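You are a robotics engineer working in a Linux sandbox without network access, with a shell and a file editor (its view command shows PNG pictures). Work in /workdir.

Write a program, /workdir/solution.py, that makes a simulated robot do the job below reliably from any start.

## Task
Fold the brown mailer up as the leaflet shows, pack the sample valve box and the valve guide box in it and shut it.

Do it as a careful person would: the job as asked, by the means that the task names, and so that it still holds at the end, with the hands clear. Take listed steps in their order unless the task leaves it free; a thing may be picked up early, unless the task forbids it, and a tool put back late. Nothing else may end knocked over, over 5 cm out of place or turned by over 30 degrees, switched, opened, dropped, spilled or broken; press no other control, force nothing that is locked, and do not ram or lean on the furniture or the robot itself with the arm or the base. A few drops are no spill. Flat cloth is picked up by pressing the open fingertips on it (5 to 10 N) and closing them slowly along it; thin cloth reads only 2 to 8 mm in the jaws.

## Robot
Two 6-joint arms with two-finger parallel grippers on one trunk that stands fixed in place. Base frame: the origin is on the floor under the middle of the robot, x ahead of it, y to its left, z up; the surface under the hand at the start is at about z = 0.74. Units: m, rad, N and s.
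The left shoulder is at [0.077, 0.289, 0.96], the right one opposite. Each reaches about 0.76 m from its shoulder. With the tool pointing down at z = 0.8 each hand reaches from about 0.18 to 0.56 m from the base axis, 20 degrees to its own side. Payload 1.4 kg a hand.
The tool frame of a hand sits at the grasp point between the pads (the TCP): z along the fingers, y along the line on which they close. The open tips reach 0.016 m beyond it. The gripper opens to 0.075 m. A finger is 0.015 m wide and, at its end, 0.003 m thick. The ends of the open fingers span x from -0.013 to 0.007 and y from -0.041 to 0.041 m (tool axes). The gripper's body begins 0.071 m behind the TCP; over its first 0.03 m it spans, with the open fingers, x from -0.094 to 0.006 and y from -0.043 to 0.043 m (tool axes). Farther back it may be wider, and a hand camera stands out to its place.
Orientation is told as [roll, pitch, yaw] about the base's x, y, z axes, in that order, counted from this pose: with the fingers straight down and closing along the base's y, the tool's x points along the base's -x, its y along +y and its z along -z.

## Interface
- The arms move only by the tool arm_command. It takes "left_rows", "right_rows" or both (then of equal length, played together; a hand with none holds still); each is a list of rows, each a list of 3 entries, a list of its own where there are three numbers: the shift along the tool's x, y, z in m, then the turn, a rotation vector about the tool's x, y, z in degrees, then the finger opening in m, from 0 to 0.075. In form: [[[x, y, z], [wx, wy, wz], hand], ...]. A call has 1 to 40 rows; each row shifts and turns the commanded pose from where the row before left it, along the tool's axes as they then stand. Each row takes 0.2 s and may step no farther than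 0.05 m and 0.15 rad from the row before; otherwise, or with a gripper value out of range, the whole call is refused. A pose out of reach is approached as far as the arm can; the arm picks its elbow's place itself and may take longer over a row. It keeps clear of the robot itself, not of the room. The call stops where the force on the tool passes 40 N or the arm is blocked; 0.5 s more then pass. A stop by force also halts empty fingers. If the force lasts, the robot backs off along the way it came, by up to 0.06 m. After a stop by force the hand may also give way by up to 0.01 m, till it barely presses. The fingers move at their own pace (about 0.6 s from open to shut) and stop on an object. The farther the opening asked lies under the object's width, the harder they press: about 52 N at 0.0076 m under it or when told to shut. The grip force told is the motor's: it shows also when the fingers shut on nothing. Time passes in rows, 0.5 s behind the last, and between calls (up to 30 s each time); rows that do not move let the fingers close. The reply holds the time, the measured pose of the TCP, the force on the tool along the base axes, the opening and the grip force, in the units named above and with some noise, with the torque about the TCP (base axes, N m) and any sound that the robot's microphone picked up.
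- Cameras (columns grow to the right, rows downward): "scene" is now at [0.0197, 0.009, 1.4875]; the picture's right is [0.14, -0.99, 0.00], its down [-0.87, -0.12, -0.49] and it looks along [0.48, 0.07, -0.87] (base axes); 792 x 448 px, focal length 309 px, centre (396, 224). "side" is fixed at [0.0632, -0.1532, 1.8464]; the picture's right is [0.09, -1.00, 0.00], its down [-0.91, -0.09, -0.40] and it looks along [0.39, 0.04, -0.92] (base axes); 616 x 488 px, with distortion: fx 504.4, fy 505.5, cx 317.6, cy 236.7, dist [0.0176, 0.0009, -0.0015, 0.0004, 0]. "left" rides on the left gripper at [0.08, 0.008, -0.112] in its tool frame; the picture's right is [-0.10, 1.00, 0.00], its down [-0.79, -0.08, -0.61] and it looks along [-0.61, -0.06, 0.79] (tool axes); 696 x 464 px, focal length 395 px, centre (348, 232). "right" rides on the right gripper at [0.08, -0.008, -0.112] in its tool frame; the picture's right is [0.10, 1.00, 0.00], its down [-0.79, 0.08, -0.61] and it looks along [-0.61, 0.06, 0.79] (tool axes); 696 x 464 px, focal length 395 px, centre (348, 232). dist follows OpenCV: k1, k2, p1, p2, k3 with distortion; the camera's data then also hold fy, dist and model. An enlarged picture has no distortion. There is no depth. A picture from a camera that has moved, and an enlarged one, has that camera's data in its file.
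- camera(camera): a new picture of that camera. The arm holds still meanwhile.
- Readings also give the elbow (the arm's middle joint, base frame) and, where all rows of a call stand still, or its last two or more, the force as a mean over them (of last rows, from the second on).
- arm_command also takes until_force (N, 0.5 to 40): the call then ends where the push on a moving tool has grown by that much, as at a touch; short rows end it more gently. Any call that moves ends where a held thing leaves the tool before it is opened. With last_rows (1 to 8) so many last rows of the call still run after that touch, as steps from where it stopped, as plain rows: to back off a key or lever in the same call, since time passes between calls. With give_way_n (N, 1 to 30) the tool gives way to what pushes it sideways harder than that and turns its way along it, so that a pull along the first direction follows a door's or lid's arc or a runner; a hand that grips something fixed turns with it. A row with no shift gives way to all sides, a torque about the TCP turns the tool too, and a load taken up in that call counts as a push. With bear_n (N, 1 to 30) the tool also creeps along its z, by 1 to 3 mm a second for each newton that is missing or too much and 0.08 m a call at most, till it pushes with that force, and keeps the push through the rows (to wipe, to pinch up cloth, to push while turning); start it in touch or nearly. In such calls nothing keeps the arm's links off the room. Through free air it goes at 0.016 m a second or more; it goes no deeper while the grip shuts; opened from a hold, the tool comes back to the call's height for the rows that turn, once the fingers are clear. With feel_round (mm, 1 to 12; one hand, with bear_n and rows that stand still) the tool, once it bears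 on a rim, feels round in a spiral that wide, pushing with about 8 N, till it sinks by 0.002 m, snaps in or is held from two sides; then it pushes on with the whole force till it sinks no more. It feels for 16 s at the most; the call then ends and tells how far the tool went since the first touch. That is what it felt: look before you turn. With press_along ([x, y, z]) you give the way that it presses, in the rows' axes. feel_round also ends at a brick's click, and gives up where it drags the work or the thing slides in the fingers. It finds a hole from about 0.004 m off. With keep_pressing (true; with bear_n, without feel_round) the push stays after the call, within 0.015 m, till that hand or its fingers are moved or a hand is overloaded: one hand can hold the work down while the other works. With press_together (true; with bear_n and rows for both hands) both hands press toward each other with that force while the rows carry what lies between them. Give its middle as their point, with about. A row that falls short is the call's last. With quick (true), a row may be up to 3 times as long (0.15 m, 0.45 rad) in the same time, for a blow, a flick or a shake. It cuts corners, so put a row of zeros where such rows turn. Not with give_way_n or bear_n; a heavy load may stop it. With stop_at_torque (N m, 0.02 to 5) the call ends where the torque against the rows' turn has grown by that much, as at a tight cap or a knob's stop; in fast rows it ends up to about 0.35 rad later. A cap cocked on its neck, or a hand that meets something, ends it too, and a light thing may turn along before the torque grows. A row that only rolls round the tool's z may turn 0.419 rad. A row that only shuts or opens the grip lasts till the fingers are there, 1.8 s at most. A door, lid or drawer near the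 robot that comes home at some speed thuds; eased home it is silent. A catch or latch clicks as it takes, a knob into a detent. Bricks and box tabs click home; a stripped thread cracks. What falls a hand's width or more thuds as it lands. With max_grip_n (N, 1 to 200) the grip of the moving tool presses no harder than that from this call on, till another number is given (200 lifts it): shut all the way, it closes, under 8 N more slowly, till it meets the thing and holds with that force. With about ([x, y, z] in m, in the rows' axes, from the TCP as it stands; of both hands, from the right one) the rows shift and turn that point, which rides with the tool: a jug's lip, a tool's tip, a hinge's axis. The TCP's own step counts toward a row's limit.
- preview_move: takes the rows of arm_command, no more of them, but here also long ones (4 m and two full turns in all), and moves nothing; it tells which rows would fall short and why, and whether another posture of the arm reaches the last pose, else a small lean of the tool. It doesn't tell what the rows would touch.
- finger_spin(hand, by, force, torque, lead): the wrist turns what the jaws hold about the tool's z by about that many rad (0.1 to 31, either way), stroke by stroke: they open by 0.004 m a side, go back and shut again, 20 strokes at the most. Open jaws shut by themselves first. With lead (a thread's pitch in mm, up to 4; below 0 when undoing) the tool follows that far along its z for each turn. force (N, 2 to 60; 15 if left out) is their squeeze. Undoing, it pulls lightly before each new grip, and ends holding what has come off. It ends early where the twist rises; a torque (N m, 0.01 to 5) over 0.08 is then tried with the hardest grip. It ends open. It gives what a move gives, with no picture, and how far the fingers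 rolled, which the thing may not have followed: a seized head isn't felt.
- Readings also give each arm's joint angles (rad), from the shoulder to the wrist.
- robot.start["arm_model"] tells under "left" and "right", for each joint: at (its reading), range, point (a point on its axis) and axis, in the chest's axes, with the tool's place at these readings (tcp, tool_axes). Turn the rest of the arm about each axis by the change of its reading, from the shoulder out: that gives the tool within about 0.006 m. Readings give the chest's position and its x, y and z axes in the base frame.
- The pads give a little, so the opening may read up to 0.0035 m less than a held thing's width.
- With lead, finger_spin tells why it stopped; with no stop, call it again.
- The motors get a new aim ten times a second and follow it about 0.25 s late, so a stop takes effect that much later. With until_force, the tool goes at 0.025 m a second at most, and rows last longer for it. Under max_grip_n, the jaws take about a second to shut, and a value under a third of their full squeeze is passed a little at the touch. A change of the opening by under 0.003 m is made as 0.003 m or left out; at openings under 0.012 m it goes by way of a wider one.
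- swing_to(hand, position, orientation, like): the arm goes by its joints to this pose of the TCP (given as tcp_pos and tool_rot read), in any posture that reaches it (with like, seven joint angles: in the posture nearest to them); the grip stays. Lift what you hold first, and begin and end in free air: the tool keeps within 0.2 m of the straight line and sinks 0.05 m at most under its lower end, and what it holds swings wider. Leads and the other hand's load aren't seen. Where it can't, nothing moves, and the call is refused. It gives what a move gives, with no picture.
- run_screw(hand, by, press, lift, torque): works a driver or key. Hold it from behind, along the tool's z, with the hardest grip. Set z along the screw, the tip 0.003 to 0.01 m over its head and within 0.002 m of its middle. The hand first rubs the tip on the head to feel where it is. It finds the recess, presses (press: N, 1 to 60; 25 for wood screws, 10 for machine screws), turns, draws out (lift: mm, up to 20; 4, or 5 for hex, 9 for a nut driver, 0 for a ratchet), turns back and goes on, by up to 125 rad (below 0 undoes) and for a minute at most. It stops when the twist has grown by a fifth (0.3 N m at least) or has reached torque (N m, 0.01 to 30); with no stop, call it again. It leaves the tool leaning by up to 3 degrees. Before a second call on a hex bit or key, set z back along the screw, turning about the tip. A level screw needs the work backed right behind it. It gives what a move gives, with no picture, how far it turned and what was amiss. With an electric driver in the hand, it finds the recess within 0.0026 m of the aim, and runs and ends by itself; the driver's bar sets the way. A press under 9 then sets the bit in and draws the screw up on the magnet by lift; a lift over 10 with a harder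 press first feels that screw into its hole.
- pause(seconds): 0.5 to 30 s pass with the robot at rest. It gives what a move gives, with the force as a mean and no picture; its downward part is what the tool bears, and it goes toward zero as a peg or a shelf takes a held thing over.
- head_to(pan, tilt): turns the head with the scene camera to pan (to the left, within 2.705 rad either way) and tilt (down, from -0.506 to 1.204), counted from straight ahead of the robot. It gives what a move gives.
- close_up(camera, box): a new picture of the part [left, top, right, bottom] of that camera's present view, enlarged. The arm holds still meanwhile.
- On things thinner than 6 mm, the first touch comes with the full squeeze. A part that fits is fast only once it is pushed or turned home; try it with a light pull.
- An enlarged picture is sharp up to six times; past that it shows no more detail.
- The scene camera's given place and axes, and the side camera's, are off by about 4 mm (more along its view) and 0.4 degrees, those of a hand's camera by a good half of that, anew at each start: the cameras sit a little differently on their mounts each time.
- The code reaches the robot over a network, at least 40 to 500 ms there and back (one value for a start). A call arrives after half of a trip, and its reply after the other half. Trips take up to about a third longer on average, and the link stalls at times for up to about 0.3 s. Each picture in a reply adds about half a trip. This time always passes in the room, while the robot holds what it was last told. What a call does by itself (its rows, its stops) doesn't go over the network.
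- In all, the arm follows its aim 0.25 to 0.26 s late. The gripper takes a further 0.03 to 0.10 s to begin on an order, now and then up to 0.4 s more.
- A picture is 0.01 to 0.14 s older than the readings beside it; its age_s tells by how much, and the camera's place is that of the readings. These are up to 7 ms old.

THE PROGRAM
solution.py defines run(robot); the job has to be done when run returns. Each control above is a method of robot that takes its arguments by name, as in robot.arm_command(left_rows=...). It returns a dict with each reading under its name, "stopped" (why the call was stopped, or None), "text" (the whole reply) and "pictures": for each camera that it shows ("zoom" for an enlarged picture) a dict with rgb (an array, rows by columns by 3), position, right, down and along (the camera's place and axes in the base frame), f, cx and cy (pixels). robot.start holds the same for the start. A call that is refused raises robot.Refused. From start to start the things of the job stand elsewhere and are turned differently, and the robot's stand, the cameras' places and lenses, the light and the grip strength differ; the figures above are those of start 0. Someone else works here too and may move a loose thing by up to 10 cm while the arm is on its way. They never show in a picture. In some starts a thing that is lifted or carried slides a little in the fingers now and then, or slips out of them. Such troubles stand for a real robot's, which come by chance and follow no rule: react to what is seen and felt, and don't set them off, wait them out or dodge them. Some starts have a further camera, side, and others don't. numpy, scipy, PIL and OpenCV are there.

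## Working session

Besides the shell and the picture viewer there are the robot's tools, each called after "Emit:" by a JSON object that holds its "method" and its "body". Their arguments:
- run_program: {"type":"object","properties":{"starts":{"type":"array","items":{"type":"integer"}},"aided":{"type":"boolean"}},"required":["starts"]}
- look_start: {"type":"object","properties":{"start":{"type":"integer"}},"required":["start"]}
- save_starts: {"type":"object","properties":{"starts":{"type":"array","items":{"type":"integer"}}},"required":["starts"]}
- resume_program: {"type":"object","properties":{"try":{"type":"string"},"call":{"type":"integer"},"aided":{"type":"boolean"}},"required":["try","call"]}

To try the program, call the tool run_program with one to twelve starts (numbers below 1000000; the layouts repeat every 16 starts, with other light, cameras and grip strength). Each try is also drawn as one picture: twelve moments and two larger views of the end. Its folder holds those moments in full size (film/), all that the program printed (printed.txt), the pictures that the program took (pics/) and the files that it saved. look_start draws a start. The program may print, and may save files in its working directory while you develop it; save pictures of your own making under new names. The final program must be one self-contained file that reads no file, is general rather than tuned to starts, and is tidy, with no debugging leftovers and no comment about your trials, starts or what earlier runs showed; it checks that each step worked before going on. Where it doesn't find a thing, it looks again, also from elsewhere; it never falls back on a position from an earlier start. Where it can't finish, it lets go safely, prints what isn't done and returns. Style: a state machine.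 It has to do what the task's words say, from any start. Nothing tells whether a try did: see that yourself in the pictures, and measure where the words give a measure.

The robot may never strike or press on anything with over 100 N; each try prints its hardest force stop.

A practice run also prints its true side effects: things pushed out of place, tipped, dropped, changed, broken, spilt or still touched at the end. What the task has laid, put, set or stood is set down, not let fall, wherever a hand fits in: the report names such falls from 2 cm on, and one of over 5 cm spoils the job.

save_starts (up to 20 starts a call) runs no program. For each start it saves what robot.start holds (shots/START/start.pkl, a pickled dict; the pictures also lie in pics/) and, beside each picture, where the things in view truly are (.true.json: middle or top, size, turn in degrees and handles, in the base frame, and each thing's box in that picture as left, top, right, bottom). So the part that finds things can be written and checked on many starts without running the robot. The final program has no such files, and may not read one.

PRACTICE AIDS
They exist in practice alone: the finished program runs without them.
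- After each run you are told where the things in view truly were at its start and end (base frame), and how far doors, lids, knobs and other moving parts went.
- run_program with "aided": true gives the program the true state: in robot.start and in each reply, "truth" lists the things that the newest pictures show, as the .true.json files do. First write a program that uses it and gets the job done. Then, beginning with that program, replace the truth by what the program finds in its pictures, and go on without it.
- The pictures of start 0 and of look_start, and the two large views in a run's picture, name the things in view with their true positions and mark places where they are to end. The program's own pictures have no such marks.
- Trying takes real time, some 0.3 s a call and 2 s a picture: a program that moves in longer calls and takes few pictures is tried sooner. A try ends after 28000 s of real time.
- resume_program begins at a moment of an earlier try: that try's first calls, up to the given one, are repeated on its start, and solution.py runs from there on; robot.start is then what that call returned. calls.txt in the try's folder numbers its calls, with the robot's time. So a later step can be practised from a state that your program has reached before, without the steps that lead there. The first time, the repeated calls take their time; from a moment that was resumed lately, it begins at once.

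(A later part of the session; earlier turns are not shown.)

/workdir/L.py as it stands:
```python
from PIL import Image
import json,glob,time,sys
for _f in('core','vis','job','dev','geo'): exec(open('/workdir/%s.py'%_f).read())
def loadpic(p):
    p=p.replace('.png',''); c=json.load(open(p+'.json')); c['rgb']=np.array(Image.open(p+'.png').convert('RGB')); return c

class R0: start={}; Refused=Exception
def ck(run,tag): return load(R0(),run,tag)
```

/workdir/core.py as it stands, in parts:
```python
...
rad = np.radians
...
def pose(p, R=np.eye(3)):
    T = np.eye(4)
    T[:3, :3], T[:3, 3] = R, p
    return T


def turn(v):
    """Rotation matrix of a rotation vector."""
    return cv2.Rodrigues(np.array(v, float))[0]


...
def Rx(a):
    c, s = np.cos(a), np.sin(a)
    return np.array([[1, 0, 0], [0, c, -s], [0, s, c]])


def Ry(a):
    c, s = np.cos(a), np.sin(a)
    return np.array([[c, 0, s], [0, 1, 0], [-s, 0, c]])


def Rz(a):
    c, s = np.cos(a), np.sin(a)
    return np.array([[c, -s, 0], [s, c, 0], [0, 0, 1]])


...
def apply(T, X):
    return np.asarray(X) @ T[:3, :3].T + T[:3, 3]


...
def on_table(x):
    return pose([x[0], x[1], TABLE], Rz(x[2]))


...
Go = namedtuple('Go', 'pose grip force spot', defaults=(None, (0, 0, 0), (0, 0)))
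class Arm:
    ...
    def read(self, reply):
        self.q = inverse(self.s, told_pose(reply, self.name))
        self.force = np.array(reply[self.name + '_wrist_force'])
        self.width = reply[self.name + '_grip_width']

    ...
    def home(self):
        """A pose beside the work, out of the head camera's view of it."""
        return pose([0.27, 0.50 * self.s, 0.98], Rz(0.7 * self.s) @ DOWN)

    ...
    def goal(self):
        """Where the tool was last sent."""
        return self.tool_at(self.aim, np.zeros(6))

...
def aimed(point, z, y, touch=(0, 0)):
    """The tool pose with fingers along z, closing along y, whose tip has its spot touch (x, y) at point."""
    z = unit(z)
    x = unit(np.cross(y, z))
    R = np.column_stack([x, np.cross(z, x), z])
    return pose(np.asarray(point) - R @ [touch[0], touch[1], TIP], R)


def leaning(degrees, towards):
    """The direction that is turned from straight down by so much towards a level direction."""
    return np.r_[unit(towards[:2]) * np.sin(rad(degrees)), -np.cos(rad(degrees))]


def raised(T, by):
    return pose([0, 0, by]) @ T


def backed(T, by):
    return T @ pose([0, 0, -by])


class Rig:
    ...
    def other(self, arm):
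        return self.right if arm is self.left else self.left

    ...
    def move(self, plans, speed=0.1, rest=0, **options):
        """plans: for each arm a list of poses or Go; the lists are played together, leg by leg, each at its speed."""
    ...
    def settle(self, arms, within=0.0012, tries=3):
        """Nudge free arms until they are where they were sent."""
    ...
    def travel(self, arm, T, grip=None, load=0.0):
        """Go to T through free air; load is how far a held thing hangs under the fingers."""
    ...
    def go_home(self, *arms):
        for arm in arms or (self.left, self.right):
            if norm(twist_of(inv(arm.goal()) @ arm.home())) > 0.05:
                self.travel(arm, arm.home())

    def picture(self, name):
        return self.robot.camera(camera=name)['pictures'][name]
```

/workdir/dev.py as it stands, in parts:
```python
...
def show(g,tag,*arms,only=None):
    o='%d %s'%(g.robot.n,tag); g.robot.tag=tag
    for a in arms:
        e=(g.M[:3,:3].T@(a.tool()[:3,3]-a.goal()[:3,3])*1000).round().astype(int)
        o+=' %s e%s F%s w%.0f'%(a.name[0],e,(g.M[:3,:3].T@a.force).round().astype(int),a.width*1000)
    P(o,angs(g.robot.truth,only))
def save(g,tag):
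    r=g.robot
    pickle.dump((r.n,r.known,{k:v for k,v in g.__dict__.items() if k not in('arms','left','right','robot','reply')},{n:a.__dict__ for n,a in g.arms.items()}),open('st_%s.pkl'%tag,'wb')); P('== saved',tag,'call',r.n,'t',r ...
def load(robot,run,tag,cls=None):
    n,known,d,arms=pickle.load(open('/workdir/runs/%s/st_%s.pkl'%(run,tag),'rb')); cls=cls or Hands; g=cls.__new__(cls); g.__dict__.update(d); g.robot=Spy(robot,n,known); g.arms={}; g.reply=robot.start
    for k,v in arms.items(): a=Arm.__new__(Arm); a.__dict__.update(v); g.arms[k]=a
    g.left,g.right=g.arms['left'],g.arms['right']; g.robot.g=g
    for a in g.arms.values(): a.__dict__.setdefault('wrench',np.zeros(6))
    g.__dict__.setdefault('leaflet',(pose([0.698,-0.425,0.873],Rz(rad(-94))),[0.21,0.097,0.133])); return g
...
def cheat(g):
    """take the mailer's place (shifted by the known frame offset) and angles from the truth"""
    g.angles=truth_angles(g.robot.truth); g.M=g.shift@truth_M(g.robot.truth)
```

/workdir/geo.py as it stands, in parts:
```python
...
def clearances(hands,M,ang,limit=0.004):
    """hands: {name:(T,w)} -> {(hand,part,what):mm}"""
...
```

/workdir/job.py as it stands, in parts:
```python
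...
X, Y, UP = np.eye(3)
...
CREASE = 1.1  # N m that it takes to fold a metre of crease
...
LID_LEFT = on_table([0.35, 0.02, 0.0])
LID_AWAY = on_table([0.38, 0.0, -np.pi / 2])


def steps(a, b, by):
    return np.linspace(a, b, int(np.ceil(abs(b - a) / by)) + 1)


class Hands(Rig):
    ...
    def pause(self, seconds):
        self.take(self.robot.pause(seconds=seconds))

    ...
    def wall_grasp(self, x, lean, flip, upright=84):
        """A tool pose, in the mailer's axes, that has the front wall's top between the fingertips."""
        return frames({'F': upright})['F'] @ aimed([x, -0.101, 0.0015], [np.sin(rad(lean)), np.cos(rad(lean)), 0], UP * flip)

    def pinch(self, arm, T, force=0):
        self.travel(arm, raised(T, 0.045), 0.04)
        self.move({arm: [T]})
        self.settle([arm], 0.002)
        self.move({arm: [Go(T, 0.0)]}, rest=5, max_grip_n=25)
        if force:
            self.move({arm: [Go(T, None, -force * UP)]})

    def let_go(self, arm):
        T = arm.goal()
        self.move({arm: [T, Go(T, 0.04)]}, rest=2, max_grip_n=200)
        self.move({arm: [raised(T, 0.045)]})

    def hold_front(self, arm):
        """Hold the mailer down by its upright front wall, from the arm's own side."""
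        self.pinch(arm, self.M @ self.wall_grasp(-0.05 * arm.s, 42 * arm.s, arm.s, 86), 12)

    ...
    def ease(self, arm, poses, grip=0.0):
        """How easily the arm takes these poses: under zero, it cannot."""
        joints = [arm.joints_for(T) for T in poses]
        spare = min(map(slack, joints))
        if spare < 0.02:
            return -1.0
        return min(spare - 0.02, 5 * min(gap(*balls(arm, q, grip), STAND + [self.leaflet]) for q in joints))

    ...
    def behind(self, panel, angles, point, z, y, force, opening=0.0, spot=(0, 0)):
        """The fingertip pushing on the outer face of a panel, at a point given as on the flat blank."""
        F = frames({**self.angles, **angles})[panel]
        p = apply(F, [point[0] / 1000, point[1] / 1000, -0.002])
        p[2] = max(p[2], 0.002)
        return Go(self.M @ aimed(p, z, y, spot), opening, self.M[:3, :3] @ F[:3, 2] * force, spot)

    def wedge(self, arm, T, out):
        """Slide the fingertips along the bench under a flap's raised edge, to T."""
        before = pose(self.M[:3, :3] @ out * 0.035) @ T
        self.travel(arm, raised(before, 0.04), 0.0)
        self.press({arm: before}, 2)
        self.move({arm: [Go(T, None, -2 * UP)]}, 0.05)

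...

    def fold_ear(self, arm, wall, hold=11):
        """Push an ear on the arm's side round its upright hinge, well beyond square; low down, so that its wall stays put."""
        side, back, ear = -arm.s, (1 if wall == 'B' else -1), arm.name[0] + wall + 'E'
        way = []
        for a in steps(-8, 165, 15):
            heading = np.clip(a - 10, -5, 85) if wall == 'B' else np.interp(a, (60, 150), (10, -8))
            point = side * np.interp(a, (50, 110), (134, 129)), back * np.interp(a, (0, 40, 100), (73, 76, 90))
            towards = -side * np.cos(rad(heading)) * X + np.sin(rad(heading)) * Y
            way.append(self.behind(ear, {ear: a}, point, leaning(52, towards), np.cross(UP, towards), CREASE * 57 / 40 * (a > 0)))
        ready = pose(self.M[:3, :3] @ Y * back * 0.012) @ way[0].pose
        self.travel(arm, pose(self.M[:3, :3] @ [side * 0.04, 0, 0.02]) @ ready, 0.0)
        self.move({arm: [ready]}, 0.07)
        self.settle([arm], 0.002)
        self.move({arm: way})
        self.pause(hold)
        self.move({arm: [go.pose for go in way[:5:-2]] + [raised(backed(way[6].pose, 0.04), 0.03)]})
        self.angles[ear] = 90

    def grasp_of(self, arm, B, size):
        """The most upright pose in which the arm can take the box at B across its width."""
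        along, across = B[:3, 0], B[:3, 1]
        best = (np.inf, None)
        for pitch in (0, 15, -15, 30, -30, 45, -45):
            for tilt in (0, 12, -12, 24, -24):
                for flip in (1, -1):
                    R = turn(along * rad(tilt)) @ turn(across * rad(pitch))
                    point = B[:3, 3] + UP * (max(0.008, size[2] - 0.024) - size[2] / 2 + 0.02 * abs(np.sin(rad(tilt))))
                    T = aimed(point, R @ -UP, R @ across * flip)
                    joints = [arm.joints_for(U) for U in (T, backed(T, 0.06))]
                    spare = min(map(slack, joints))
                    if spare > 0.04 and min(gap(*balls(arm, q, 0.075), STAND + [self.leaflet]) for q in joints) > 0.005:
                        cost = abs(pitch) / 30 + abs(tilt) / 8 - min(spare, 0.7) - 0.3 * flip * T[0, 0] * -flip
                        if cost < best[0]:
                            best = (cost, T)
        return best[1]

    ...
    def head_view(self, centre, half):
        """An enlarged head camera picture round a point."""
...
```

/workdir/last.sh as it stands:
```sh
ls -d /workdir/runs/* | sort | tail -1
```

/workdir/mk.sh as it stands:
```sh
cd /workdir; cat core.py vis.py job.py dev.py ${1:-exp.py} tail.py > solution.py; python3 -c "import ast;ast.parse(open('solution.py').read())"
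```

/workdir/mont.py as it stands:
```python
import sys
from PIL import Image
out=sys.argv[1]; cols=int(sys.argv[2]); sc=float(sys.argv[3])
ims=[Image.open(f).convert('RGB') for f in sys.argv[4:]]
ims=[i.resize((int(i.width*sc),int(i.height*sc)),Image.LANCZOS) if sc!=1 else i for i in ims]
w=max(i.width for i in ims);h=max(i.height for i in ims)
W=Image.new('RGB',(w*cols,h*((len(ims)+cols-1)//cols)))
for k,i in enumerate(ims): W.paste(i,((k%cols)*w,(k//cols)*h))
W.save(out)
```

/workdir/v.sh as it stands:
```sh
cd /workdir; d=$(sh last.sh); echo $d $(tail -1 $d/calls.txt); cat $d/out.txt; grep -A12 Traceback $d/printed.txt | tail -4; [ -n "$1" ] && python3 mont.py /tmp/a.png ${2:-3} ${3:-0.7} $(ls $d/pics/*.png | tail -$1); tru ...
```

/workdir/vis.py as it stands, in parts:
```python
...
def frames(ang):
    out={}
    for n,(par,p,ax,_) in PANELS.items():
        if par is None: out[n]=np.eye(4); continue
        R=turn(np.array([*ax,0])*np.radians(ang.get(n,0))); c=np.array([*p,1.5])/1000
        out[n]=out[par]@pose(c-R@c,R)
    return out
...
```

```bash
cd /workdir; cat > t1.py <<'E'
exec(open('/workdir/L.py').read())
g=ck('031_start13','T'); L,R=g.left,g.right
g.angles={'B':86,'F':86,'T':19,'lFE':-8,'rFE':-8,'lBE':-4,'rBE':-4}
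arm=R;flip=1
h=g.other(arm); H=g.M@g.wall_grasp(-0.05*h.s,42*h.s,h.s,86)
side=-arm.s; ear=arm.name[0]+'BE'
for a in (-8,30,60,90,120,150):
  print('ear',a)
  for lean in (15,25,35,45,55):
    s='  lean %d:'%lean
    for heading in (-10,10,30,50,70,90):
        towards=-side*np.cos(rad(heading))*X+np.sin(rad(heading))*Y
        F=frames({**g.angles,ear:a})[ear]; p=apply(F,[side*.130,.069,-0.005])
        T=g.M@aimed(p,leaning(lean,towards),towards*flip)
        c=clearances({arm.name:(T,0.002),h.name:(H,0.003)},g.M,{**g.angles,ear:a},0.02)
        c={k:v+(8 if k[2]==ear else 0) for k,v in c.items() if (k[0]==arm.name[0] or k[2]=='LEFT') and k[1]!='tip'}
        k=min(c,key=c.get) if c else None
        s+=' %4.1f %-14s'%(g.ease(arm,[T]),'%s/%s=%d'%(k[1][:3],k[2],c[k]) if c else 'ok')
    print(s)
E
python3 t1.py
```

```text
ear -8
  lean 15:  0.2 bod/rW=-5       0.2 bod/rW=-4       0.3 bod/rW=-7       0.4 bod/rW=-8       0.5 bod/rW=-11      0.1 bod/rW=-11    
  lean 25:  0.1 bod/rW=-2       0.2 bod/rW=-4       0.3 bod/rW=-7       0.5 bod/rW=-9       0.5 bod/rW=-9       0.1 bod/rW=-10    
  lean 35: -0.0 fin/rBE=4       0.2 fin/rBE=3       0.4 fin/rBE=3       0.5 bod/rW=3        0.5 bod/rW=2        0.1 bod/rW=1      
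  lean 45: -0.1 fin/rBE=8       0.2 fin/rBE=7       0.4 fin/rBE=7       0.6 fin/rBE=9       0.4 fin/rBE=12      0.1 fin/rBE=12    
  lean 55: -0.1 fin/rBE=11      0.2 fin/rBE=10      0.5 fin/rBE=10      0.4 cam/rFE=10      0.2 cam/F=1         0.1 cam/F=9       
ear 30
  lean 15:  0.3 bod/rW=-15      0.3 bod/rW=-14      0.4 bod/rW=-14      0.5 bod/rW=-8       0.5 bod/rW=-4       0.1 bod/rW=-2     
  lean 25:  0.2 bod/rW=-13      0.3 bod/rW=-7       0.4 bod/rW=0        0.6 fin/rBE=2       0.5 fin/rBE=2       0.1 fin/rBE=2     
  lean 35:  0.1 bod/rW=2        0.3 fin/rBE=7       0.5 fin/rBE=5       0.5 fin/rBE=4       0.5 fin/rBE=4       0.0 fin/rBE=6     
  lean 45:  0.1 fin/rBE=13      0.3 fin/rBE=11      0.5 fin/rBE=9       0.4 fin/rBE=8       0.3 fin/rBE=8       0.1 bod/rFE=1     
  lean 55:  0.1 fin/rBE=17      0.3 fin/rBE=14      0.5 fin/rBE=12      0.3 fin/rBE=11      0.1 fin/rBE=11      0.0 bod/rFE=-2    
ear 60
  lean 15:  0.4 mot/rW=-18      0.4 bod/rW=-15      0.5 bod/rW=-14      0.6 bod/rW=-4       0.4 fin/rBE=3       0.0 fin/rBE=3     
  lean 25:  0.3 bod/rW=-14      0.4 bod/rW=-14      0.5 bod/rW=-2       0.5 fin/rBE=5       0.4 fin/rBE=3      -1.0 fin/rBE=2     
  lean 35:  0.2 bod/rW=-11      0.4 bod/rW=0        0.5 fin/rBE=9       0.5 fin/rBE=7       0.4 fin/rBE=5      -1.0 bod/rFE=3     
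  lean 45:  0.2 bod/rW=3        0.4 bod/rW=12       0.4 fin/rBE=12      0.4 fin/rBE=10      0.2 bod/rFE=3       0.0 bod/rFE=-10   
  lean 55:  0.1 bod/rW=14       0.4 fin/rBE=19      0.4 fin/rBE=16      0.2 fin/rBE=13      0.0 bod/rFE=0      -0.0 bod/rFE=-14   
ear 90
  lean 15:  0.5 mot/rW=-28      0.5 mot/rW=-18      0.5 bod/rW=-14      0.6 bod/rW=-9       0.3 fin/rBE=5      -1.0 fin/rBE=5     
  lean 25:  0.4 mot/rW=-21      0.5 bod/rW=-15      0.5 bod/rW=-13      0.5 bod/rW=5        0.3 fin/rBE=7      -1.0 fin/rBE=5     
  lean 35:  0.3 bod/rW=-15      0.4 bod/rW=-14      0.4 bod/rW=1        0.4 fin/rBE=12      0.3 bod/rFE=1      -1.0 bod/rFE=-6    
  lean 45:  0.2 bod/rW=-12      0.5 bod/rW=-1       0.4 bod/rW=13       0.3 bod/rFE=12      0.1 bod/rFE=-7     -1.0 bod/rFE=-12   
  lean 55:  0.2 bod/rW=1        0.5 bod/rW=11       0.3 fin/rBE=21      0.2 fin/rFE=9      -0.0 bod/rFE=-13    -1.0 bod/rFE=-15   
ear 120
  lean 15:  0.6 mot/rW=-25      0.5 mot/rW=-20      0.5 bod/rW=-14      0.6 bod/rW=-15      0.3 j5/T=-9        -1.0 j5/T=1        
  lean 25:  0.5 mot/rW=-22      0.5 mot/rW=-17      0.5 bod/rW=-15      0.5 bod/rW=-8       0.3 bod/F=8        -1.0 cam/LEFT=5    
  lean 35:  0.3 mot/rW=-18      0.5 bod/rW=-15      0.4 bod/rW=-14      0.4 bod/rW=5        0.3 bod/rFE=-1     -1.0 bod/F=-6      
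  lean 45:  0.2 bod/rW=-15      0.5 bod/rW=-15      0.4 bod/rW=-1       0.3 bod/rFE=4       0.2 bod/rFE=-12    -1.0 bod/F=-14     
  lean 55:  0.2 bod/rW=-13      0.5 bod/rW=-3       0.4 bod/rW=11       0.2 bod/rFE=-2      0.0 bod/rFE=-13    -1.0 bod/F=-15     
ear 150
  lean 15:  0.6 bod/L=-15       0.6 mot/rW=-26      0.6 mot/rW=-16      0.6 bod/rW=-15      0.3 j5/T=-26       -1.0 j5/T=-17      
  lean 25:  0.5 bod/L=-14       0.5 mot/rW=-27      0.5 bod/rW=-15      0.6 bod/rW=-15      0.3 bod/rW=-2      -1.0 cam/LEFT=-5   
  lean 35:  0.4 bod/rW=-15      0.5 mot/rW=-23      0.5 bod/rW=-15      0.5 bod/rW=-10      0.3 bod/F=5        -1.0 cam/LEFT=-5   
  lean 45:  0.2 bod/rW=-15      0.4 bod/rW=-14      0.4 bod/rW=-15      0.4 bod/rW=2        0.2 bod/F=-5       -1.0 bod/F=-10     
  lean 55:  0.2 bod/rW=-14      0.4 bod/rW=-14      0.4 bod/rW=-3       0.3 bod/rFE=4       0.1 bod/rFE=-9     -1.0 bod/F=-15     
```

```bash
cd /workdir; sed -i 's/T=g.M@aimed(p,leaning(lean,towards),towards\*flip)/T=g.M@aimed(p,leaning(lean,towards),np.cross(UP,towards))/; s/for lean in (15,25,35,45,55)/for lean in (44,50,55)/; s/for heading in (-10,10,30,50,70,90)/for heading in (0,15,30,45,60,75,90)/; s/side\*.130,.069/side*.132,.072/' t1.py; python3 t1.py
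```

```text
ear -8
  lean 44:  0.3 bod/rW=-14      0.4 bod/rW=-14      0.6 bod/rW=-14      0.6 bod/rW=-14      0.6 bod/rW=-14      0.5 bod/rW=-14      0.5 bod/rW=-13    
  lean 50:  0.3 fin/rW=-5       0.5 fin/rW=-5       0.6 bod/rW=-5       0.5 bod/rW=-5       0.4 bod/rW=-5       0.4 bod/rW=-5       0.4 fin/rW=-5     
  lean 55:  0.3 fin/rW=-1       0.5 fin/rW=-1       0.6 fin/rW=-2       0.5 fin/rW=-1       0.3 fin/rW=-2       0.3 fin/rW=-1       0.3 fin/rW=-1     
ear 30
  lean 44:  0.4 bod/rW=-15      0.6 bod/rW=-10      0.6 bod/rW=-6       0.5 fin/rW=-4       0.4 fin/rW=-1       0.4 fin/rW=0        0.4 fin/rW=1      
  lean 50:  0.4 bod/rW=-6       0.6 fin/rW=-3       0.6 fin/rW=-1       0.4 fin/rW=2        0.3 fin/rBE=6       0.3 fin/rBE=5       0.3 fin/rBE=6     
  lean 55:  0.4 fin/rW=-1       0.6 fin/rW=1        0.5 cam/table=2     0.3 cam/table=2     0.2 cam/table=2     0.2 cam/table=2     0.2 cam/table=2   
ear 60
  lean 44:  0.5 bod/rW=-5       0.7 bod/rW=-2       0.6 bod/rW=-2       0.4 bod/rW=1        0.4 fin/rW=4        0.3 fin/rBE=4       0.4 fin/rBE=5     
  lean 50:  0.5 bod/rW=-4       0.6 bod/rW=-1       0.5 bod/rW=1        0.3 fin/rBE=8       0.2 fin/rBE=6       0.2 fin/rBE=6       0.2 fin/rBE=6     
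  lean 55:  0.5 bod/rW=-3       0.6 bod/rW=1        0.4 cam/table=3     0.2 cam/table=3     0.1 bod/rFE=2       0.1 bod/rFE=1       0.1 cam/table=3   
ear 90
  lean 44:  0.6 bod/rW=3        0.7 bod/rW=4        0.5 bod/rW=4        0.4 bod/rW=6        0.3 bod/F=5         0.3 fin/rBE=7       0.3 fin/rBE=5     
  lean 50:  0.6 bod/rW=3        0.6 bod/rW=6        0.4 bod/rW=7        0.3 bod/rFE=3       0.2 bod/F=0         0.2 bod/F=2         0.2 fin/rFE=6     
  lean 55:  0.6 bod/rW=3        0.6 cam/table=4     0.3 cam/table=4     0.2 bod/rFE=-1      0.1 bod/rFE=-3      0.1 bod/F=-4        0.1 bod/F=0       
ear 120
  lean 44:  0.6 bod/rW=0        0.7 bod/L=2         0.5 bod/L=2         0.4 bod/rW=5        0.3 bod/F=7         0.3 fin/F=10        0.3 fin/rBE=10    
  lean 50:  0.6 bod/rW=0        0.6 bod/L=4         0.4 bod/rW=7        0.3 bod/F=1         0.2 bod/F=1         0.2 bod/F=3         0.2 fin/F=8       
  lean 55:  0.6 bod/rW=0        0.6 cam/rI=0        0.4 cam/rI=0        0.2 bod/rFE=-1      0.1 bod/F=-5        0.1 bod/F=-3        0.1 bod/F=1       
ear 150
  lean 44:  0.6 bod/rW=-13      0.7 bod/L=-8        0.6 bod/L=-6        0.5 bod/L=-3        0.4 bod/rW=1        0.4 fin/L=3         0.4 fin/L=8       
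  lean 50:  0.6 bod/rW=-13      0.6 bod/L=-6        0.5 bod/L=-2        0.4 bod/rW=2        0.3 bod/F=7         0.3 bod/F=9         0.3 fin/rBE=15    
  lean 55:  0.6 bod/rW=-13      0.6 bod/L=-4        0.4 cam/rI=0        0.3 bod/F=3         0.2 bod/F=1         0.2 bod/F=3         0.2 cam/table=3   
```

```bash
cd /workdir; cat > t1.py <<'E'
exec(open('/workdir/L.py').read())
g=ck('031_start13','T'); L,R=g.left,g.right
g.angles={'B':85,'F':86,'T':19,'lFE':-8,'rFE':-8,'lBE':-4,'rBE':-4}
arm=R;flip=1
h=g.other(arm); H=g.M@g.wall_grasp(-0.05*h.s,42*h.s,h.s,86)
side=-arm.s; ear=arm.name[0]+'BE'
for a,hh,hs in ((20,78,(15,30,45)),(45,82,(30,45,60)),(65,86,(30,45,60,75)),(85,86,(45,60,75,90)),(105,84,(60,75,90)),(130,76,(75,90)),(150,69,(75,90))):
  print('ear',a,'headings',hs)
  for roll in (90,60,30,0,-30):
    s='  roll %d:'%roll
    for heading in hs:
      best=(-99,)
      for lean in (46,50,54):
        towards=-side*np.cos(rad(heading))*X+np.sin(rad(heading))*Y
        F=frames({**g.angles,ear:a})[ear]; p=apply(F,[side*.131,hh/1000,-0.005])
        T=g.M@aimed(p,leaning(lean,towards),np.cross(UP,towards))@pose([0,0,0],Rz(rad(roll)))
        c=clearances({arm.name:(T,0.002),h.name:(H,0.003)},g.M,{**g.angles,ear:a},0.02)
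        c={k:v+(10 if k[2]==ear else 0) for k,v in c.items() if (k[0]==arm.name[0] or k[2]=='LEFT') and k[1]!='tip'}
        k=min(c,key=c.get) if c else None
        best=max(best,(c[k] if c else 20,' %4.1f l%d %-12s'%(g.ease(arm,[T]),lean,'%s/%s=%d'%(k[1][:3],k[2],c[k]) if c else 'ok')))
      s+=best[1]
    print(s)
E
python3 t1.py
```

```text
ear 20 headings (15, 30, 45)
  roll 90:  0.3 l54 fin/rBE=15    0.5 l54 fin/rBE=14    0.4 l54 fin/rBE=13  
  roll 60:  0.4 l54 fin/rBE=15    0.5 l54 fin/rBE=14    0.5 l54 fin/rBE=12  
  roll 30:  0.5 l54 fin/rW=3      0.6 l54 fin/rW=5      0.4 l54 fin/rW=8    
  roll 0:  0.6 l54 fin/rW=0      0.6 l54 fin/rW=4      0.4 l54 fin/rW=8    
  roll -30:  0.6 l54 fin/rBE=12    0.4 l54 fin/rBE=11    0.3 l54 fin/rBE=11  
ear 45 headings (30, 45, 60)
  roll 90:  0.4 l54 fin/rBE=16    0.4 l50 fin/rBE=14    0.2 l54 fin/rBE=13  
  roll 60:  0.5 l54 fin/rBE=17    0.4 l54 fin/rBE=15    0.3 l50 fin/rBE=13  
  roll 30:  0.6 l54 fin/rW=9      0.4 l54 fin/rBE=14    0.3 l50 fin/rBE=13  
  roll 0:  0.5 l54 fin/rW=8      0.3 l54 fin/rBE=14    0.3 l50 fin/rBE=13  
  roll -30:  0.4 l54 fin/rBE=16    0.3 l50 fin/rBE=14    0.3 l46 fin/rBE=12  
ear 65 headings (30, 45, 60, 75)
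  roll 90:  0.4 l54 fin/rBE=21    0.3 l54 fin/rBE=19    0.3 l46 bod/rFE=14    0.2 l46 bod/rFE=4   
  roll 60:  0.4 l54 bod/rW=12     0.3 l54 fin/rBE=19    0.3 l50 fin/rBE=17    0.3 l46 fin/rBE=15  
  roll 30:  0.5 l54 fin/rW=9      0.3 l54 fin/rW=17     0.3 l50 fin/rBE=17    0.2 l54 fin/rBE=16  
  roll 0:  0.4 l54 bod/rW=12     0.4 l50 bod/rFE=16    0.4 l46 fin/rBE=16    0.3 l50 fin/rBE=15  
  roll -30:  0.3 l54 fin/rBE=21    0.3 l46 fin/rBE=18    0.3 l46 bod/rFE=8     0.3 l46 bod/rFE=5   
ear 85 headings (45, 60, 75, 90)
  roll 90:  0.3 l54 fin/rBE=22    0.2 l46 bod/rFE=7     0.1 l46 bod/rFE=-2   -1.0 l46 bod/rFE=-1  
  roll 60:  0.3 l54 fin/rW=18     0.2 l54 fin/rFE=19    0.2 l46 bod/rFE=8     0.2 l46 bod/rFE=-1  
  roll 30:  0.3 l54 fin/rW=17     0.2 l54 fin/rBE=20    0.3 l46 fin/rBE=17    0.3 l46 fin/rBE=15  
  roll 0:  0.3 l50 bod/rFE=12    0.3 l46 bod/F=13      0.3 l46 fin/rBE=17    0.3 l50 fin/rBE=16  
  roll -30:  0.3 l46 bod/rFE=11    0.3 l46 bod/rFE=5     0.3 l46 bod/F=3       0.3 l46 bod/F=4     
ear 105 headings (60, 75, 90)
  roll 90:  0.2 l46 bod/rFE=2     0.1 l46 bod/rFE=-5   -1.0 l46 bod/F=-2    
  roll 60:  0.2 l50 fin/rFE=15    0.2 l46 bod/rFE=3     0.2 l46 bod/rFE=-1  
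  roll 30:  0.2 l54 fin/rBE=23    0.3 l46 fin/rBE=19    0.3 l46 fin/rFE=9   
  roll 0:  0.3 l46 bod/F=11      0.3 l46 fin/F=15      0.3 l46 fin/rBE=16  
  roll -30:  0.3 l46 bod/rFE=3     0.3 l46 bod/F=2       0.3 l46 bod/F=3     
ear 130 headings (75, 90)
  roll 90:  0.1 l46 bod/rFE=-10  -1.0 l46 bod/F=-12   
  roll 60:  0.2 l46 bod/rFE=-2    0.2 l46 bod/F=-9    
  roll 30:  0.3 l46 bod/rFE=16    0.3 l46 bod/rFE=3   
  roll 0:  0.3 l46 fin/F=13      0.3 l46 fin/rBE=15  
  roll -30:  0.3 l46 bod/F=-2      0.3 l46 bod/F=1     
ear 150 headings (75, 90)
  roll 90:  0.2 l46 bod/F=-8     -1.0 l46 bod/F=-11   
  roll 60:  0.3 l46 bod/rFE=-2    0.2 l46 bod/F=-7    
  roll 30:  0.2 l50 bod/rFE=7     0.3 l46 bod/F=2     
  roll 0:  0.3 l50 bod/F=8       0.4 l46 fin/rBE=14  
  roll -30:  0.3 l46 bod/F=-2      0.4 l46 bod/F=1     
```

```bash
cd /workdir
python3 - <<'E'
s=open('/workdir/job.py').read()
a=s.index('    def fold_ear('); b=s.index('    def grasp_of(')
s=s[:a]+'''    def fold_ear(self, arm, wall, hold=11):
        """Push an ear on the arm's side round its upright hinge, well beyond square; low down, so that its wall stays put."""
        side, back, ear = -arm.s, (1 if wall == 'B' else -1), arm.name[0] + wall + 'E'
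        table, way = np.array(EAR_WAYS[wall]), []
        for a in steps(table[0, 0], table[-1, 0], 15):
            out, height, heading, lean, roll = (np.interp(a, table[:, 0], column) for column in table.T[1:])
            towards = -side * np.cos(rad(heading)) * X + np.sin(rad(heading)) * Y
            z = leaning(lean, towards)
            way.append(self.behind(ear, {ear: a}, (side * out, back * height), z, turn(z * side * rad(roll)) @ np.cross(UP, towards),
                                   CREASE * 57 / 40 * (a > 0)))
        ready = pose(self.M[:3, :3] @ Y * back * 0.012) @ way[0].pose
        self.travel(arm, pose(self.M[:3, :3] @ [side * 0.04, 0, 0.02]) @ ready, 0.0)
        self.move({arm: [ready]}, 0.07)
        self.settle([arm], 0.002)
        self.move({arm: way})
        self.pause(hold)
        self.move({arm: [go.pose for go in way[:5:-1]] + [raised(backed(way[6].pose, 0.04), 0.03)]})
        self.angles[ear] = 90

'''+s[b:]
s=s.replace('''LID_AWAY = on_table([0.38, 0.0, -np.pi / 2])
''','''LID_AWAY = on_table([0.38, 0.0, -np.pi / 2])
# The fingertip's way behind an ear: the ear's angle, the spot on the flat blank, and the hand's heading, lean and roll.
EAR_WAYS = {'B': [(-8, 130, 76, 25, 52, 70), (45, 130, 82, 40, 53, 60), (85, 130, 86, 60, 52, 40), (105, 130, 84, 70, 47, 25),
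                  (130, 129, 76, 82, 46, 10), (152, 129, 70, 90, 46, 0)],
            'F': [(-8, 134, 73, 10, 52, 0), (50, 134, 78, 10, 52, 0), (100, 130, 90, 2, 52, 0), (145, 129, 90, -8, 52, 0)]}
''')
open('/workdir/job.py','w').write(s)
E
cat > exp.py <<'E'
def run(robot):
    g=load(robot,'031_start13','T'); L,R=g.left,g.right
    def look(tag):
        g.picture('scene'); cheat(g); show(g,tag)
    for a in(R,L):
        h=g.other(a); g.hold_front(h); show(g,'hold',h)
        g.fold_ear(a,'B'); show(g,'ear',L,R)
        g.fold_ear(a,'F'); show(g,'ear',L,R)
        g.go_home(a); g.let_go(h); g.go_home(h); look('ears'); save(g,'E'+a.name[0])
E
sh mk.sh; python3 fake.py 13 10
```

```text
965 hold_front  l.tip/F=-1 l.finger/F=-2 l.finger/lFE=10
966 fold_ear  r.tip/rBE=-4 r.finger/rBE=0 r.tip/rO=8
967 fold_ear  r.tip/rFE=-3 r.finger/rFE=0 r.cam/table=9 r.tip/rO=8
968 let_go  l.tip/F=-1 l.finger/F=-2 l.finger/lFE=9
965 hold_front  r.finger/rFE=9 r.tip/F=-1 r.finger/F=-2
966 fold_ear  l.tip/lBE=-4 l.finger/lBE=0 l.finger/L=7 l.finger/lW=6 r.finger/LEFT=8 l.tip/lO=9
967 fold_ear  l.tip/lFE=-4 l.finger/lFE=0 l.cam/table=9 l.tip/lO=8
968 let_go  r.finger/rFE=9 r.tip/F=-1 r.finger/F=-2
dry run ok
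```

Emit:
{"method": "resume_program", "body": {"try": "031_start13", "call": 198, "aided": true}}

```text
start 13: the program ran to its end; ended at 677 s after 41 calls; force stops 0; side effects: none; picture: runs/032_start13/film.png
truly, at the start (base frame, m): brown mailer middle [0.356, -0.043, 0.741], turned -91.0 degrees; sample valve box middle [0.353, 0.221, 0.757], turned -167.0 degrees; brown mailer inside top [0.36, -0.043, 0.743], turned -91.0 degrees; valve guide box middle [0.416, -0.375, 0.75], turned 103.0 degrees; brown mailer left front ear middle [0.27, 0.073, 0.741], turned to -0.0 degrees (shut 90.0, open 0.0); brown mailer left outer wall middle [0.357, 0.082, 0.741], turned to -0.0 degrees (shut 90.0, open 0.0); brown mailer left wall top middle [0.357, 0.117, 0.741], turned to 0.0 degrees (shut 90.0, open 0.0); brown mailer left inner wall middle [0.358, 0.151, 0.741], turned to 0.0 degrees (shut 90.0, open 0.0); brown mailer right front ear middle [0.268, -0.157, 0.741], turned to -0.0 degrees (shut 90.0, open 0.0); brown mailer right outer wall middle [0.354, -0.168, 0.741], turned to -0.0 degrees (shut 90.0, open 0.0); brown mailer right wall top middle [0.354, -0.203, 0.741], turned to 0.0 degrees (shut 90.0, open 0.0); brown mailer front wall middle [0.268, -0.042, 0.741], turned to 0.0 degrees (shut 90.0, open 0.0); brown mailer right inner wall middle [0.354, -0.237, 0.741], turned to 0.0 degrees (shut 90.0, open 0.0); brown mailer left back ear middle [0.444, 0.071, 0.741], turned to 0.0 degrees (shut 90.0, open 0.0); brown mailer right back ear middle [0.441, -0.159, 0.741], turned to 0.0 degrees (shut 90.0, open 0.0); brown mailer back wall middle [0.444, -0.044, 0.741], turned to -0.0 degrees (shut 90.0, open 0.0)
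truly, at the end (base frame, m): brown mailer middle [0.374, -0.001, 0.741], turned -89.0 degrees; sample valve box middle [0.529, 0.435, 0.757], turned 158.0 degrees; brown mailer inside top [0.378, -0.001, 0.743], turned -89.0 degrees; valve guide box middle [0.386, -0.476, 0.75], turned 179.0 degrees; brown mailer left inner wall middle [0.37, 0.193, 0.743], turned to -0.0 degrees (shut 90.0, open 0.0); brown mailer right inner wall middle [0.379, -0.195, 0.743], turned to 0.2 degrees (shut 90.0, open 0.0); brown mailer left wall top middle [0.37, 0.159, 0.742], turned to -0.0 degrees (shut 90.0, open 0.0); brown mailer right wall top middle [0.378, -0.161, 0.742], turned to -0.2 degrees (shut 90.0, open 0.0)
truly, parts that move: brown mailer left front ear turns from 90 (shut) to 0 (open) degrees: -0 at the start, -21.4 to 151.9 on the way, 90.6 at the end; brown mailer left outer wall turns from 90 (shut) to 0 (open) degrees: -0 at the start, -0 to 0.8 on the way, 0.7 at the end; brown mailer left wall top turns from 90 (shut) to 0 (open) degrees: 0 at the start, 0 to 0 on the way, -0 at the end; brown mailer left inner wall turns from 90 (shut) to 0 (open) degrees: 0 at the start, 0 to 0 on the way, -0 at the end; brown mailer right front ear turns from 90 (shut) to 0 (open) degrees: -0 at the start, -21.4 to 154.3 on the way, 92.1 at the end; brown mailer right outer wall turns from 90 (shut) to 0 (open) degrees: -0 at the start, -0 to 0.8 on the way, 0.7 at the end; brown mailer right wall top turns from 90 (shut) to 0 (open) degrees: 0 at the start, -0.2 to 0.2 on the way, -0.2 at the end; brown mailer front wall turns from 90 (shut) to 0 (open) degrees: 0 at the start, 0 to 144.2 on the way, 85.8 at the end
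```

```bash
cd /workdir; sh v.sh
```

```text
/workdir/runs/032_start13 239 676.3 s camera
202 hold l e[-1 -5 -3] F[ 2  1 11] w3 B=81 F=86 T=19 lFE=-8 rFE=-8 M(375 -2 1)-89/0
207 ear l e[-2 -5 -4] F[ 1  1 13] w3 r e[0 2 1] F[-1  2  0] w0 B=70 F=85 T=19 lFE=-8 rBE=97 rFE=-8 M(375 -2 1)-90/0
213 ear l e[-2 -5 -4] F[ 1  0 14] w3 r e[0 1 0] F[ 0  0 -1] w0 B=70 F=85 T=19 lFE=-8 rBE=97 rFE=92 M(375 -2 1)-89/0
218 ears B=70 F=85 T=19 lFE=-8 rBE=97 rFE=92 M(375 -2 0)-89/0
== saved Er call 218 t 594.0
222 hold r e[ 3 -1 -5] F[ 2  0 17] w3 B=70 F=86 T=19 lFE=-8 rBE=97 rFE=92 M(374 -1 0)-88/0
227 ear l e[-1  0 -1] F[1 2 0] w0 r e[ 2 -1 -5] F[ 2  0 16] w3 B=68 F=86 T=19 lBE=96 lFE=-8 rBE=97 rFE=92 M(374 -1 1)-88/0
234 ear l e[-1  0  0] F[ 1  0 -2] w0 r e[ 3 -2 -5] F[ 1  0 14] w3 B=68 F=86 T=19 lBE=96 lFE=91 rBE=97 rFE=92 M(374 -1 1)-89/0
239 ears B=68 F=86 T=19 lBE=96 lFE=91 rBE=97 rFE=92 M(374 -1 0)-89/0
== saved El call 239 t 676.2
```

```bash
cd /workdir; python3 lv.py - 200 228; sed -n 1,12p runs/032_start13/calls.txt | cut -c1-150
```

```text
200 l[-50 -61  46] e[ 0 -1  0] F[0 0 2] w40 B=82 F=80 T=19 lFE=-8 rFE=-8 M(377 -3 0)-90/0
201 l[-49 -61  45] e[ 1 -1 -1] F[-1  0  0] w3 B=81 F=86 T=19 lFE=-8 rFE=-8 M(375 -3 1)-89/0
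202 l[-52 -65  42] e[-1 -5 -3] F[ 2  1 11] w3 B=81 F=86 T=19 lFE=-8 rFE=-8 M(375 -2 1)-89/0
203 l[-52 -65  42] e[-2 -5 -4] F[ 2  1 13] w3 r[169  80  39] e[0 0 0] F[0 0 1] w0 B=81 F=86 T=19 lFE=-8 rFE=-8 M(375 -2 1)-89/0
204 l[-52 -65  42] e[-2 -5 -4] F[ 2  1 12] w3 r[130  79  18] e[ 1 -1 -1] F[0 0 1] w0 B=81 F=86 T=19 lFE=-8 rFE=-8 M(375 -2 1)-89/0
205 l[-52 -65  42] e[-2 -5 -4] F[ 3  0 11] w3 r[54 42 21] e[-3  5  3] F[ 3 -2  2] w0 B=70 F=86 T=19 lFE=-8 rBE=161 rFE=-8 M(375 -3 1)-90/0
206 l[-52 -65  42] e[-2 -5 -4] F[ 1  0 12] w3 r[54 43 21] e[-4  5  3] F[ 0 -1  1] w0 B=70 F=85 T=19 lFE=-8 rBE=162 rFE=-8 M(375 -3 1)-90/0
207 l[-52 -65  42] e[-2 -5 -4] F[ 1  1 13] w3 r[118  -3  91] e[0 2 1] F[-1  2  0] w0 B=70 F=85 T=19 lFE=-8 rBE=97 rFE=-8 M(375 -2 1)-90/0
208 l[-52 -65  42] e[-2 -5 -4] F[ 1  1 12] w3 r[173 -82  35] e[ 0 -1 -1] F[ 0 -1  1] w0 B=70 F=85 T=19 lFE=-8 rBE=97 rFE=-8 M(375 -2 1)-90/0
209 l[-52 -65  42] e[-2 -5 -4] F[ 1  0 12] w3 r[134 -83  14] e[ 1 -2 -2] F[1 1 1] w0 B=70 F=85 T=19 lFE=-8 rBE=97 rFE=-8 M(375 -2 1)-90/0
210 l[-52 -65  42] e[-2 -5 -4] F[ 2  1 11] w3 r[133 -82  16] e[ 0 -1  0] F[ 1  0 -2] w0 B=70 F=85 T=19 lFE=-8 rBE=97 rFE=-8 M(375 -2 1)-90/0
211 l[-52 -65  42] e[-2 -5 -4] F[ 1  0 13] w3 r[ 60 -41  38] e[ 0 -3 -1] F[1 0 0] w0 B=70 F=85 T=19 lFE=-8 rBE=97 rFE=154 M(375 -2 1)-89/0
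212 l[-52 -65  42] e[-2 -5 -4] F[ 1  0 13] w3 r[ 60 -41  38] e[ 0 -3 -1] F[1 0 0] w0 B=70 F=85 T=19 lFE=-8 rBE=97 rFE=154 M(375 -2 1)-89/0
213 l[-52 -65  42] e[-2 -5 -4] F[ 1  0 14] w3 r[135 -25  90] e[0 1 0] F[ 0  0 -1] w0 B=70 F=85 T=19 lFE=-8 rBE=97 rFE=92 M(375 -2 1)-89/0
214 l[-52 -65  42] e[-2 -5 -4] F[ 1  0 14] w3 B=70 F=85 T=19 lFE=-8 rBE=97 rFE=92 M(375 -2 1)-89/0
215 l[-51 -63  44] e[-1 -3 -2] F[-1 -2  0] w40 B=70 F=85 T=19 lFE=-8 rBE=97 rFE=92 M(375 -2 0)-89/0
216 l[-51 -60  90] e[-1  0 -1] F[ 1  0 -2] w40 B=70 F=85 T=19 lFE=-8 rBE=97 rFE=92 M(375 -2 0)-89/0
217 B=70 F=85 T=19 lFE=-8 rBE=97 rFE=92 M(375 -2 0)-89/0
219 r[ 50 -58  91] e[0 2 0] F[1 2 0] w40 B=70 F=85 T=19 lFE=-8 rBE=97 rFE=92 M(375 -2 0)-89/0
220 r[ 50 -60  44] e[ 0  0 -2] F[-1  1  1] w40 B=70 F=85 T=19 lFE=-8 rBE=97 rFE=92 M(375 -2 0)-89/0
221 r[ 50 -60  43] e[ 0  0 -3] F[1 1 0] w3 B=70 F=86 T=19 lFE=-8 rBE=97 rFE=92 M(374 -1 0)-88/0
222 r[ 53 -61  40] e[ 3 -1 -5] F[ 2  0 17] w3 B=70 F=86 T=19 lFE=-8 rBE=97 rFE=92 M(374 -1 0)-88/0
223 l[-170   82   37] e[-1 -1  1] F[0 2 0] w0 r[ 53 -61  40] e[ 2 -1 -5] F[ 0  0 15] w3 B=70 F=86 T=19 lFE=-8 rBE=97 rFE=92 M(374 -1 0)-88/0
224 l[-130   83   17] e[-1 -1  0] F[-1  0  1] w0 r[ 53 -61  40] e[ 2 -1 -5] F[ 1 -1 14] w3 B=70 F=86 T=19 lFE=-8 rBE=97 rFE=92 M(374 -1 1)-88/0
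225 l[-54  43  24] e[3 2 2] F[-2 -2  1] w0 r[ 53 -61  40] e[ 2 -1 -5] F[ 0  0 12] w3 B=68 F=86 T=19 lBE=160 lFE=-8 rBE=97 rFE=92 M(374 -1 0)-88/0
226 l[-53  44  24] e[4 3 2] F[-2 -1  0] w0 r[ 53 -61  40] e[ 2 -1 -5] F[ 0  0 15] w3 B=68 F=86 T=19 lBE=160 lFE=-8 rBE=97 rFE=92 M(374 -1 0)-88/0
227 l[-119    3   96] e[-1  0 -1] F[1 2 0] w0 r[ 52 -61  40] e[ 2 -1 -5] F[ 2  0 16] w3 B=68 F=86 T=19 lBE=96 lFE=-8 rBE=97 rFE=92 M(374 -1 1)-88/0
228 l[-173  -82   35] e[ 0 -3 -2] F[ 1 -2  1] w0 r[ 52 -61  40] e[ 2 -1 -5] F[ 1 -1 15] w3 B=68 F=86 T=19 lBE=96 lFE=-8 rBE=97 rFE=92 M(374 -1 1)-88/0
1 3.5 s arm_command
2 4.4 s swing_to
3 9.1 s arm_command
4 9.9 s swing_to
5 11.2 s head_to
6 11.3 s camera
7 11.8 s close_up
8 20.4 s arm_command
9 21.6 s pause
10 21.7 s camera
11 26.0 s arm_command
12 27.2 s pause
```

```bash
cd /workdir
python3 - <<'E'
s=open('/workdir/job.py').read()
b=s.index('    def grasp_of(')
s=s[:b]+'''    def stand_back(self, arm):
        """Bring the back wall upright, by a push behind the lid's wing."""
        side, wing = -arm.s, arm.name[0] + 'W'
        towards = -side * np.cos(rad(15)) * X + np.sin(rad(15)) * Y
        way = [self.behind(wing, {'B': a}, (side * 115, 175), leaning(60, towards), side * towards, 0) for a in (56, 70, 82, 94)]
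        aside = pose(self.M[:3, :3] @ X * side * 0.05)
        self.travel(arm, aside @ way[0].pose, 0.0)
        self.move({arm: way}, 0.07, rest=3)
        self.move({arm: [way[2].pose, aside @ way[2].pose]})
        self.angles['B'] = 86

    def roll_side(self, arm, holder):
        """Raise the side wall on the arm's side, roll its inner half over the ears and pinch it home."""
        side, key = -arm.s, arm.name[0]

        def hand(outer, top, inward, forward, along, opening=0.0):
            R = Rx(rad(forward)) @ Ry(side * rad(inward))
            angles = {key + 'O': outer, key + 'T': min(top / 2, 90), key + 'I': top - min(top / 2, 90)}
            force = CREASE * 110 / (42 if top else 112) * min(1, outer / 15)
            spot = (0.006 * forward / 40, side * opening / 2)
            return self.behind(key + 'I', angles, (side * 205, along), R @ -UP, R @ -X, force, opening, spot)

        rise = [hand(a, 0, np.interp(a, (30, 90), (52, 35)), np.interp(a, (20, 90), (0, 25)), -30) for a in steps(0, 90, 10)]
        over = [hand(90, a, np.interp(a, (0, 70), (35, 0)), np.interp(a, (0, 60), (25, 40)), np.interp(a, (0, 80), (-30, -5)))
                for a in steps(10, 80, 10)]
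        astride = [hand(90, a, 0, 40, -5, w / 1000) for a, w in ((80, 56), (95, 58), (115, 52), (135, 42), (155, 28), (172, 15))]
        held = holder.goal()
        self.move({holder: [held, raised(held, 0.02)]}, 0.05)
        self.wedge(arm, rise[0].pose, side * X)
        self.move({holder: [held, Go(held, None, -18 * UP)]}, 0.05)
        show(self, 'wedged', arm, holder)
        self.move({arm: rise})
        show(self, 'risen', arm, holder)
        self.move({arm: over}, 0.08)
        show(self, 'over', arm, holder)
        self.move({arm: astride[:1]}, 0.025)
        show(self, 'open', arm, holder)
        self.move({arm: astride[1:3]}, 0.025)
        show(self, 'astride', arm, holder)
        self.move({arm: astride[3:]}, 0.025)
        show(self, 'closing', arm, holder)
        T = self.M @ aimed([side * 0.090, -0.005, 0.022], leaning(40, Y), -X, (0.006, 0))
        self.move({arm: [Go(T, 0.0)]}, rest=7, max_grip_n=30)
        show(self, 'pinched', arm, holder)
        self.move({arm: [Go(T, 0.04)]}, rest=3, max_grip_n=200)
        self.move({arm: [raised(backed(T, 0.03), 0.05)]})
        self.angles.update({key + 'O': 90, key + 'T': 90, key + 'I': 90})

'''+s[b:]
s=s.replace('''    def hold_front(self, arm):''','''    def hold_front(self, arm, x=0.05):''').replace("self.wall_grasp(-0.05 * arm.s, 42","self.wall_grasp(-x * arm.s, 42").replace("rest=5, max_grip_n=25)","rest=5, max_grip_n=35)")
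open('/workdir/job.py','w').write(s)
E
cat > exp.py <<'E'
def run(robot):
    g=load(robot,'032_start13','El'); L,R=g.left,g.right
    def look(tag):
        g.picture('scene'); cheat(g); show(g,tag)
    a=R
    h=g.other(a); g.hold_front(h,0.03); show(g,'hold',h)
    g.stand_back(a); show(g,'back',L,R); save(g,'S')
    g.roll_side(a,h); show(g,'rolled',L,R)
    g.go_home(a); g.let_go(h); g.go_home(h); look('side'); save(g,'R'+a.name[0])
    g.head_view(apply(g.M,[0,0,0.05]),0.25)
E
sh mk.sh; python3 fake.py 13 12
```

```text
1013 hold_front  l.tip/F=-2 l.finger/F=-2
1014 stand_back  r.tip/rW=-3 r.finger/rW=-3
1015 roll_side  l.tip/F=-3 l.finger/F=-2
1015 roll_side  r.tip/rI=-3 r.finger/table=11 r.finger/rI=8 l.tip/F=-2 l.finger/F=-2 r.body/LEFT=15 r.j5/LEFT=16 r.tip/rFE=-3 r.finger/rFE=-3 r.tip/rBE=2 r.finger/rBE=11 r.finger/F=11
1016 let_go  l.tip/F=-2 l.finger/F=-2
dry run ok
```

Emit:
{"method": "resume_program", "body": {"try": "032_start13", "call": 239, "aided": true}}

```text
start 13: the program ran to its end; ended at 748 s after 33 calls; force stops 0; side effects: none; picture: runs/033_start13/film.png
truly, at the start (base frame, m): brown mailer middle [0.356, -0.043, 0.741], turned -91.0 degrees; sample valve box middle [0.353, 0.221, 0.757], turned -167.0 degrees; brown mailer inside top [0.36, -0.043, 0.743], turned -91.0 degrees; valve guide box middle [0.416, -0.375, 0.75], turned 103.0 degrees; brown mailer left front ear middle [0.27, 0.073, 0.741], turned to -0.0 degrees (shut 90.0, open 0.0); brown mailer left outer wall middle [0.357, 0.082, 0.741], turned to -0.0 degrees (shut 90.0, open 0.0); brown mailer left wall top middle [0.357, 0.117, 0.741], turned to 0.0 degrees (shut 90.0, open 0.0); brown mailer left inner wall middle [0.358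, 0.151, 0.741], turned to 0.0 degrees (shut 90.0, open 0.0); brown mailer right front ear middle [0.268, -0.157, 0.741], turned to -0.0 degrees (shut 90.0, open 0.0); brown mailer right outer wall middle [0.354, -0.168, 0.741], turned to -0.0 degrees (shut 90.0, open 0.0); brown mailer right wall top middle [0.354, -0.203, 0.741], turned to 0.0 degrees (shut 90.0, open 0.0); brown mailer front wall middle [0.268, -0.042, 0.741], turned to 0.0 degrees (shut 90.0, open 0.0); brown mailer right inner wall middle [0.354, -0.237, 0.741], turned to 0.0 degrees (shut 90.0, open 0.0); brown mailer left back ear middle [0.444, 0.071, 0.741], turned to 0.0 degrees (shut 90.0, open 0.0); brown mailer right back ear middle [0.441, -0.159, 0.741], turned to 0.0 degrees (shut 90.0, open 0.0); brown mailer back wall middle [0.444, -0.044, 0.741], turned to -0.0 degrees (shut 90.0, open 0.0)
truly, at the end (base frame, m): brown mailer middle [0.37, 0.003, 0.741], turned -89.0 degrees; sample valve box middle [0.529, 0.435, 0.757], turned 158.0 degrees; brown mailer inside top [0.374, 0.003, 0.743], turned -89.0 degrees; valve guide box middle [0.386, -0.476, 0.75], turned 179.0 degrees; brown mailer left inner wall middle [0.366, 0.197, 0.742], turned to -0.0 degrees (shut 90.0, open 0.0); brown mailer left wall top middle [0.367, 0.163, 0.742], turned to -0.0 degrees (shut 90.0, open 0.0); brown mailer right wall top middle [0.373, -0.13, 0.794], turned to 41.6 degrees (shut 90.0, open 0.0); brown mailer left lid wing middle [0.438, 0.11, 0.859], turned to 0.1 degrees (shut 90.0, open 0.0); brown mailer right inner wall middle [0.372, -0.103, 0.812], turned to 59.3 degrees (shut 90.0, open 0.0); brown mailer left outer wall middle [0.367, 0.128, 0.742], turned to 0.5 degrees (shut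 90.0, open 0.0)
truly, parts that move: brown mailer left front ear turns from 90 (shut) to 0 (open) degrees: -0 at the start, -8.3 to 151.9 on the way, 90.6 at the end; brown mailer left outer wall turns from 90 (shut) to 0 (open) degrees: -0 at the start, -0 to 0.8 on the way, 0.5 at the end; brown mailer left wall top turns from 90 (shut) to 0 (open) degrees: 0 at the start, 0 to 0 on the way, -0 at the end; brown mailer left inner wall turns from 90 (shut) to 0 (open) degrees: 0 at the start, 0 to 0 on the way, -0 at the end; brown mailer right front ear turns from 90 (shut) to 0 (open) degrees: -0 at the start, -8.3 to 154.3 on the way, 89.4 at the end; brown mailer right outer wall turns from 90 (shut) to 0 (open) degrees: -0 at the start, -0 to 90.5 on the way, 50.7 at the end; brown mailer right wall top turns from 90 (shut) to 0 (open) degrees: 0 at the start, -0.2 to 76.1 on the way, 41.6 at the end; brown mailer front wall turns from 90 (shut) to 0 (open) degrees: 0 at the start, 0 to 87.3 on the way, 86.1 at the end
```

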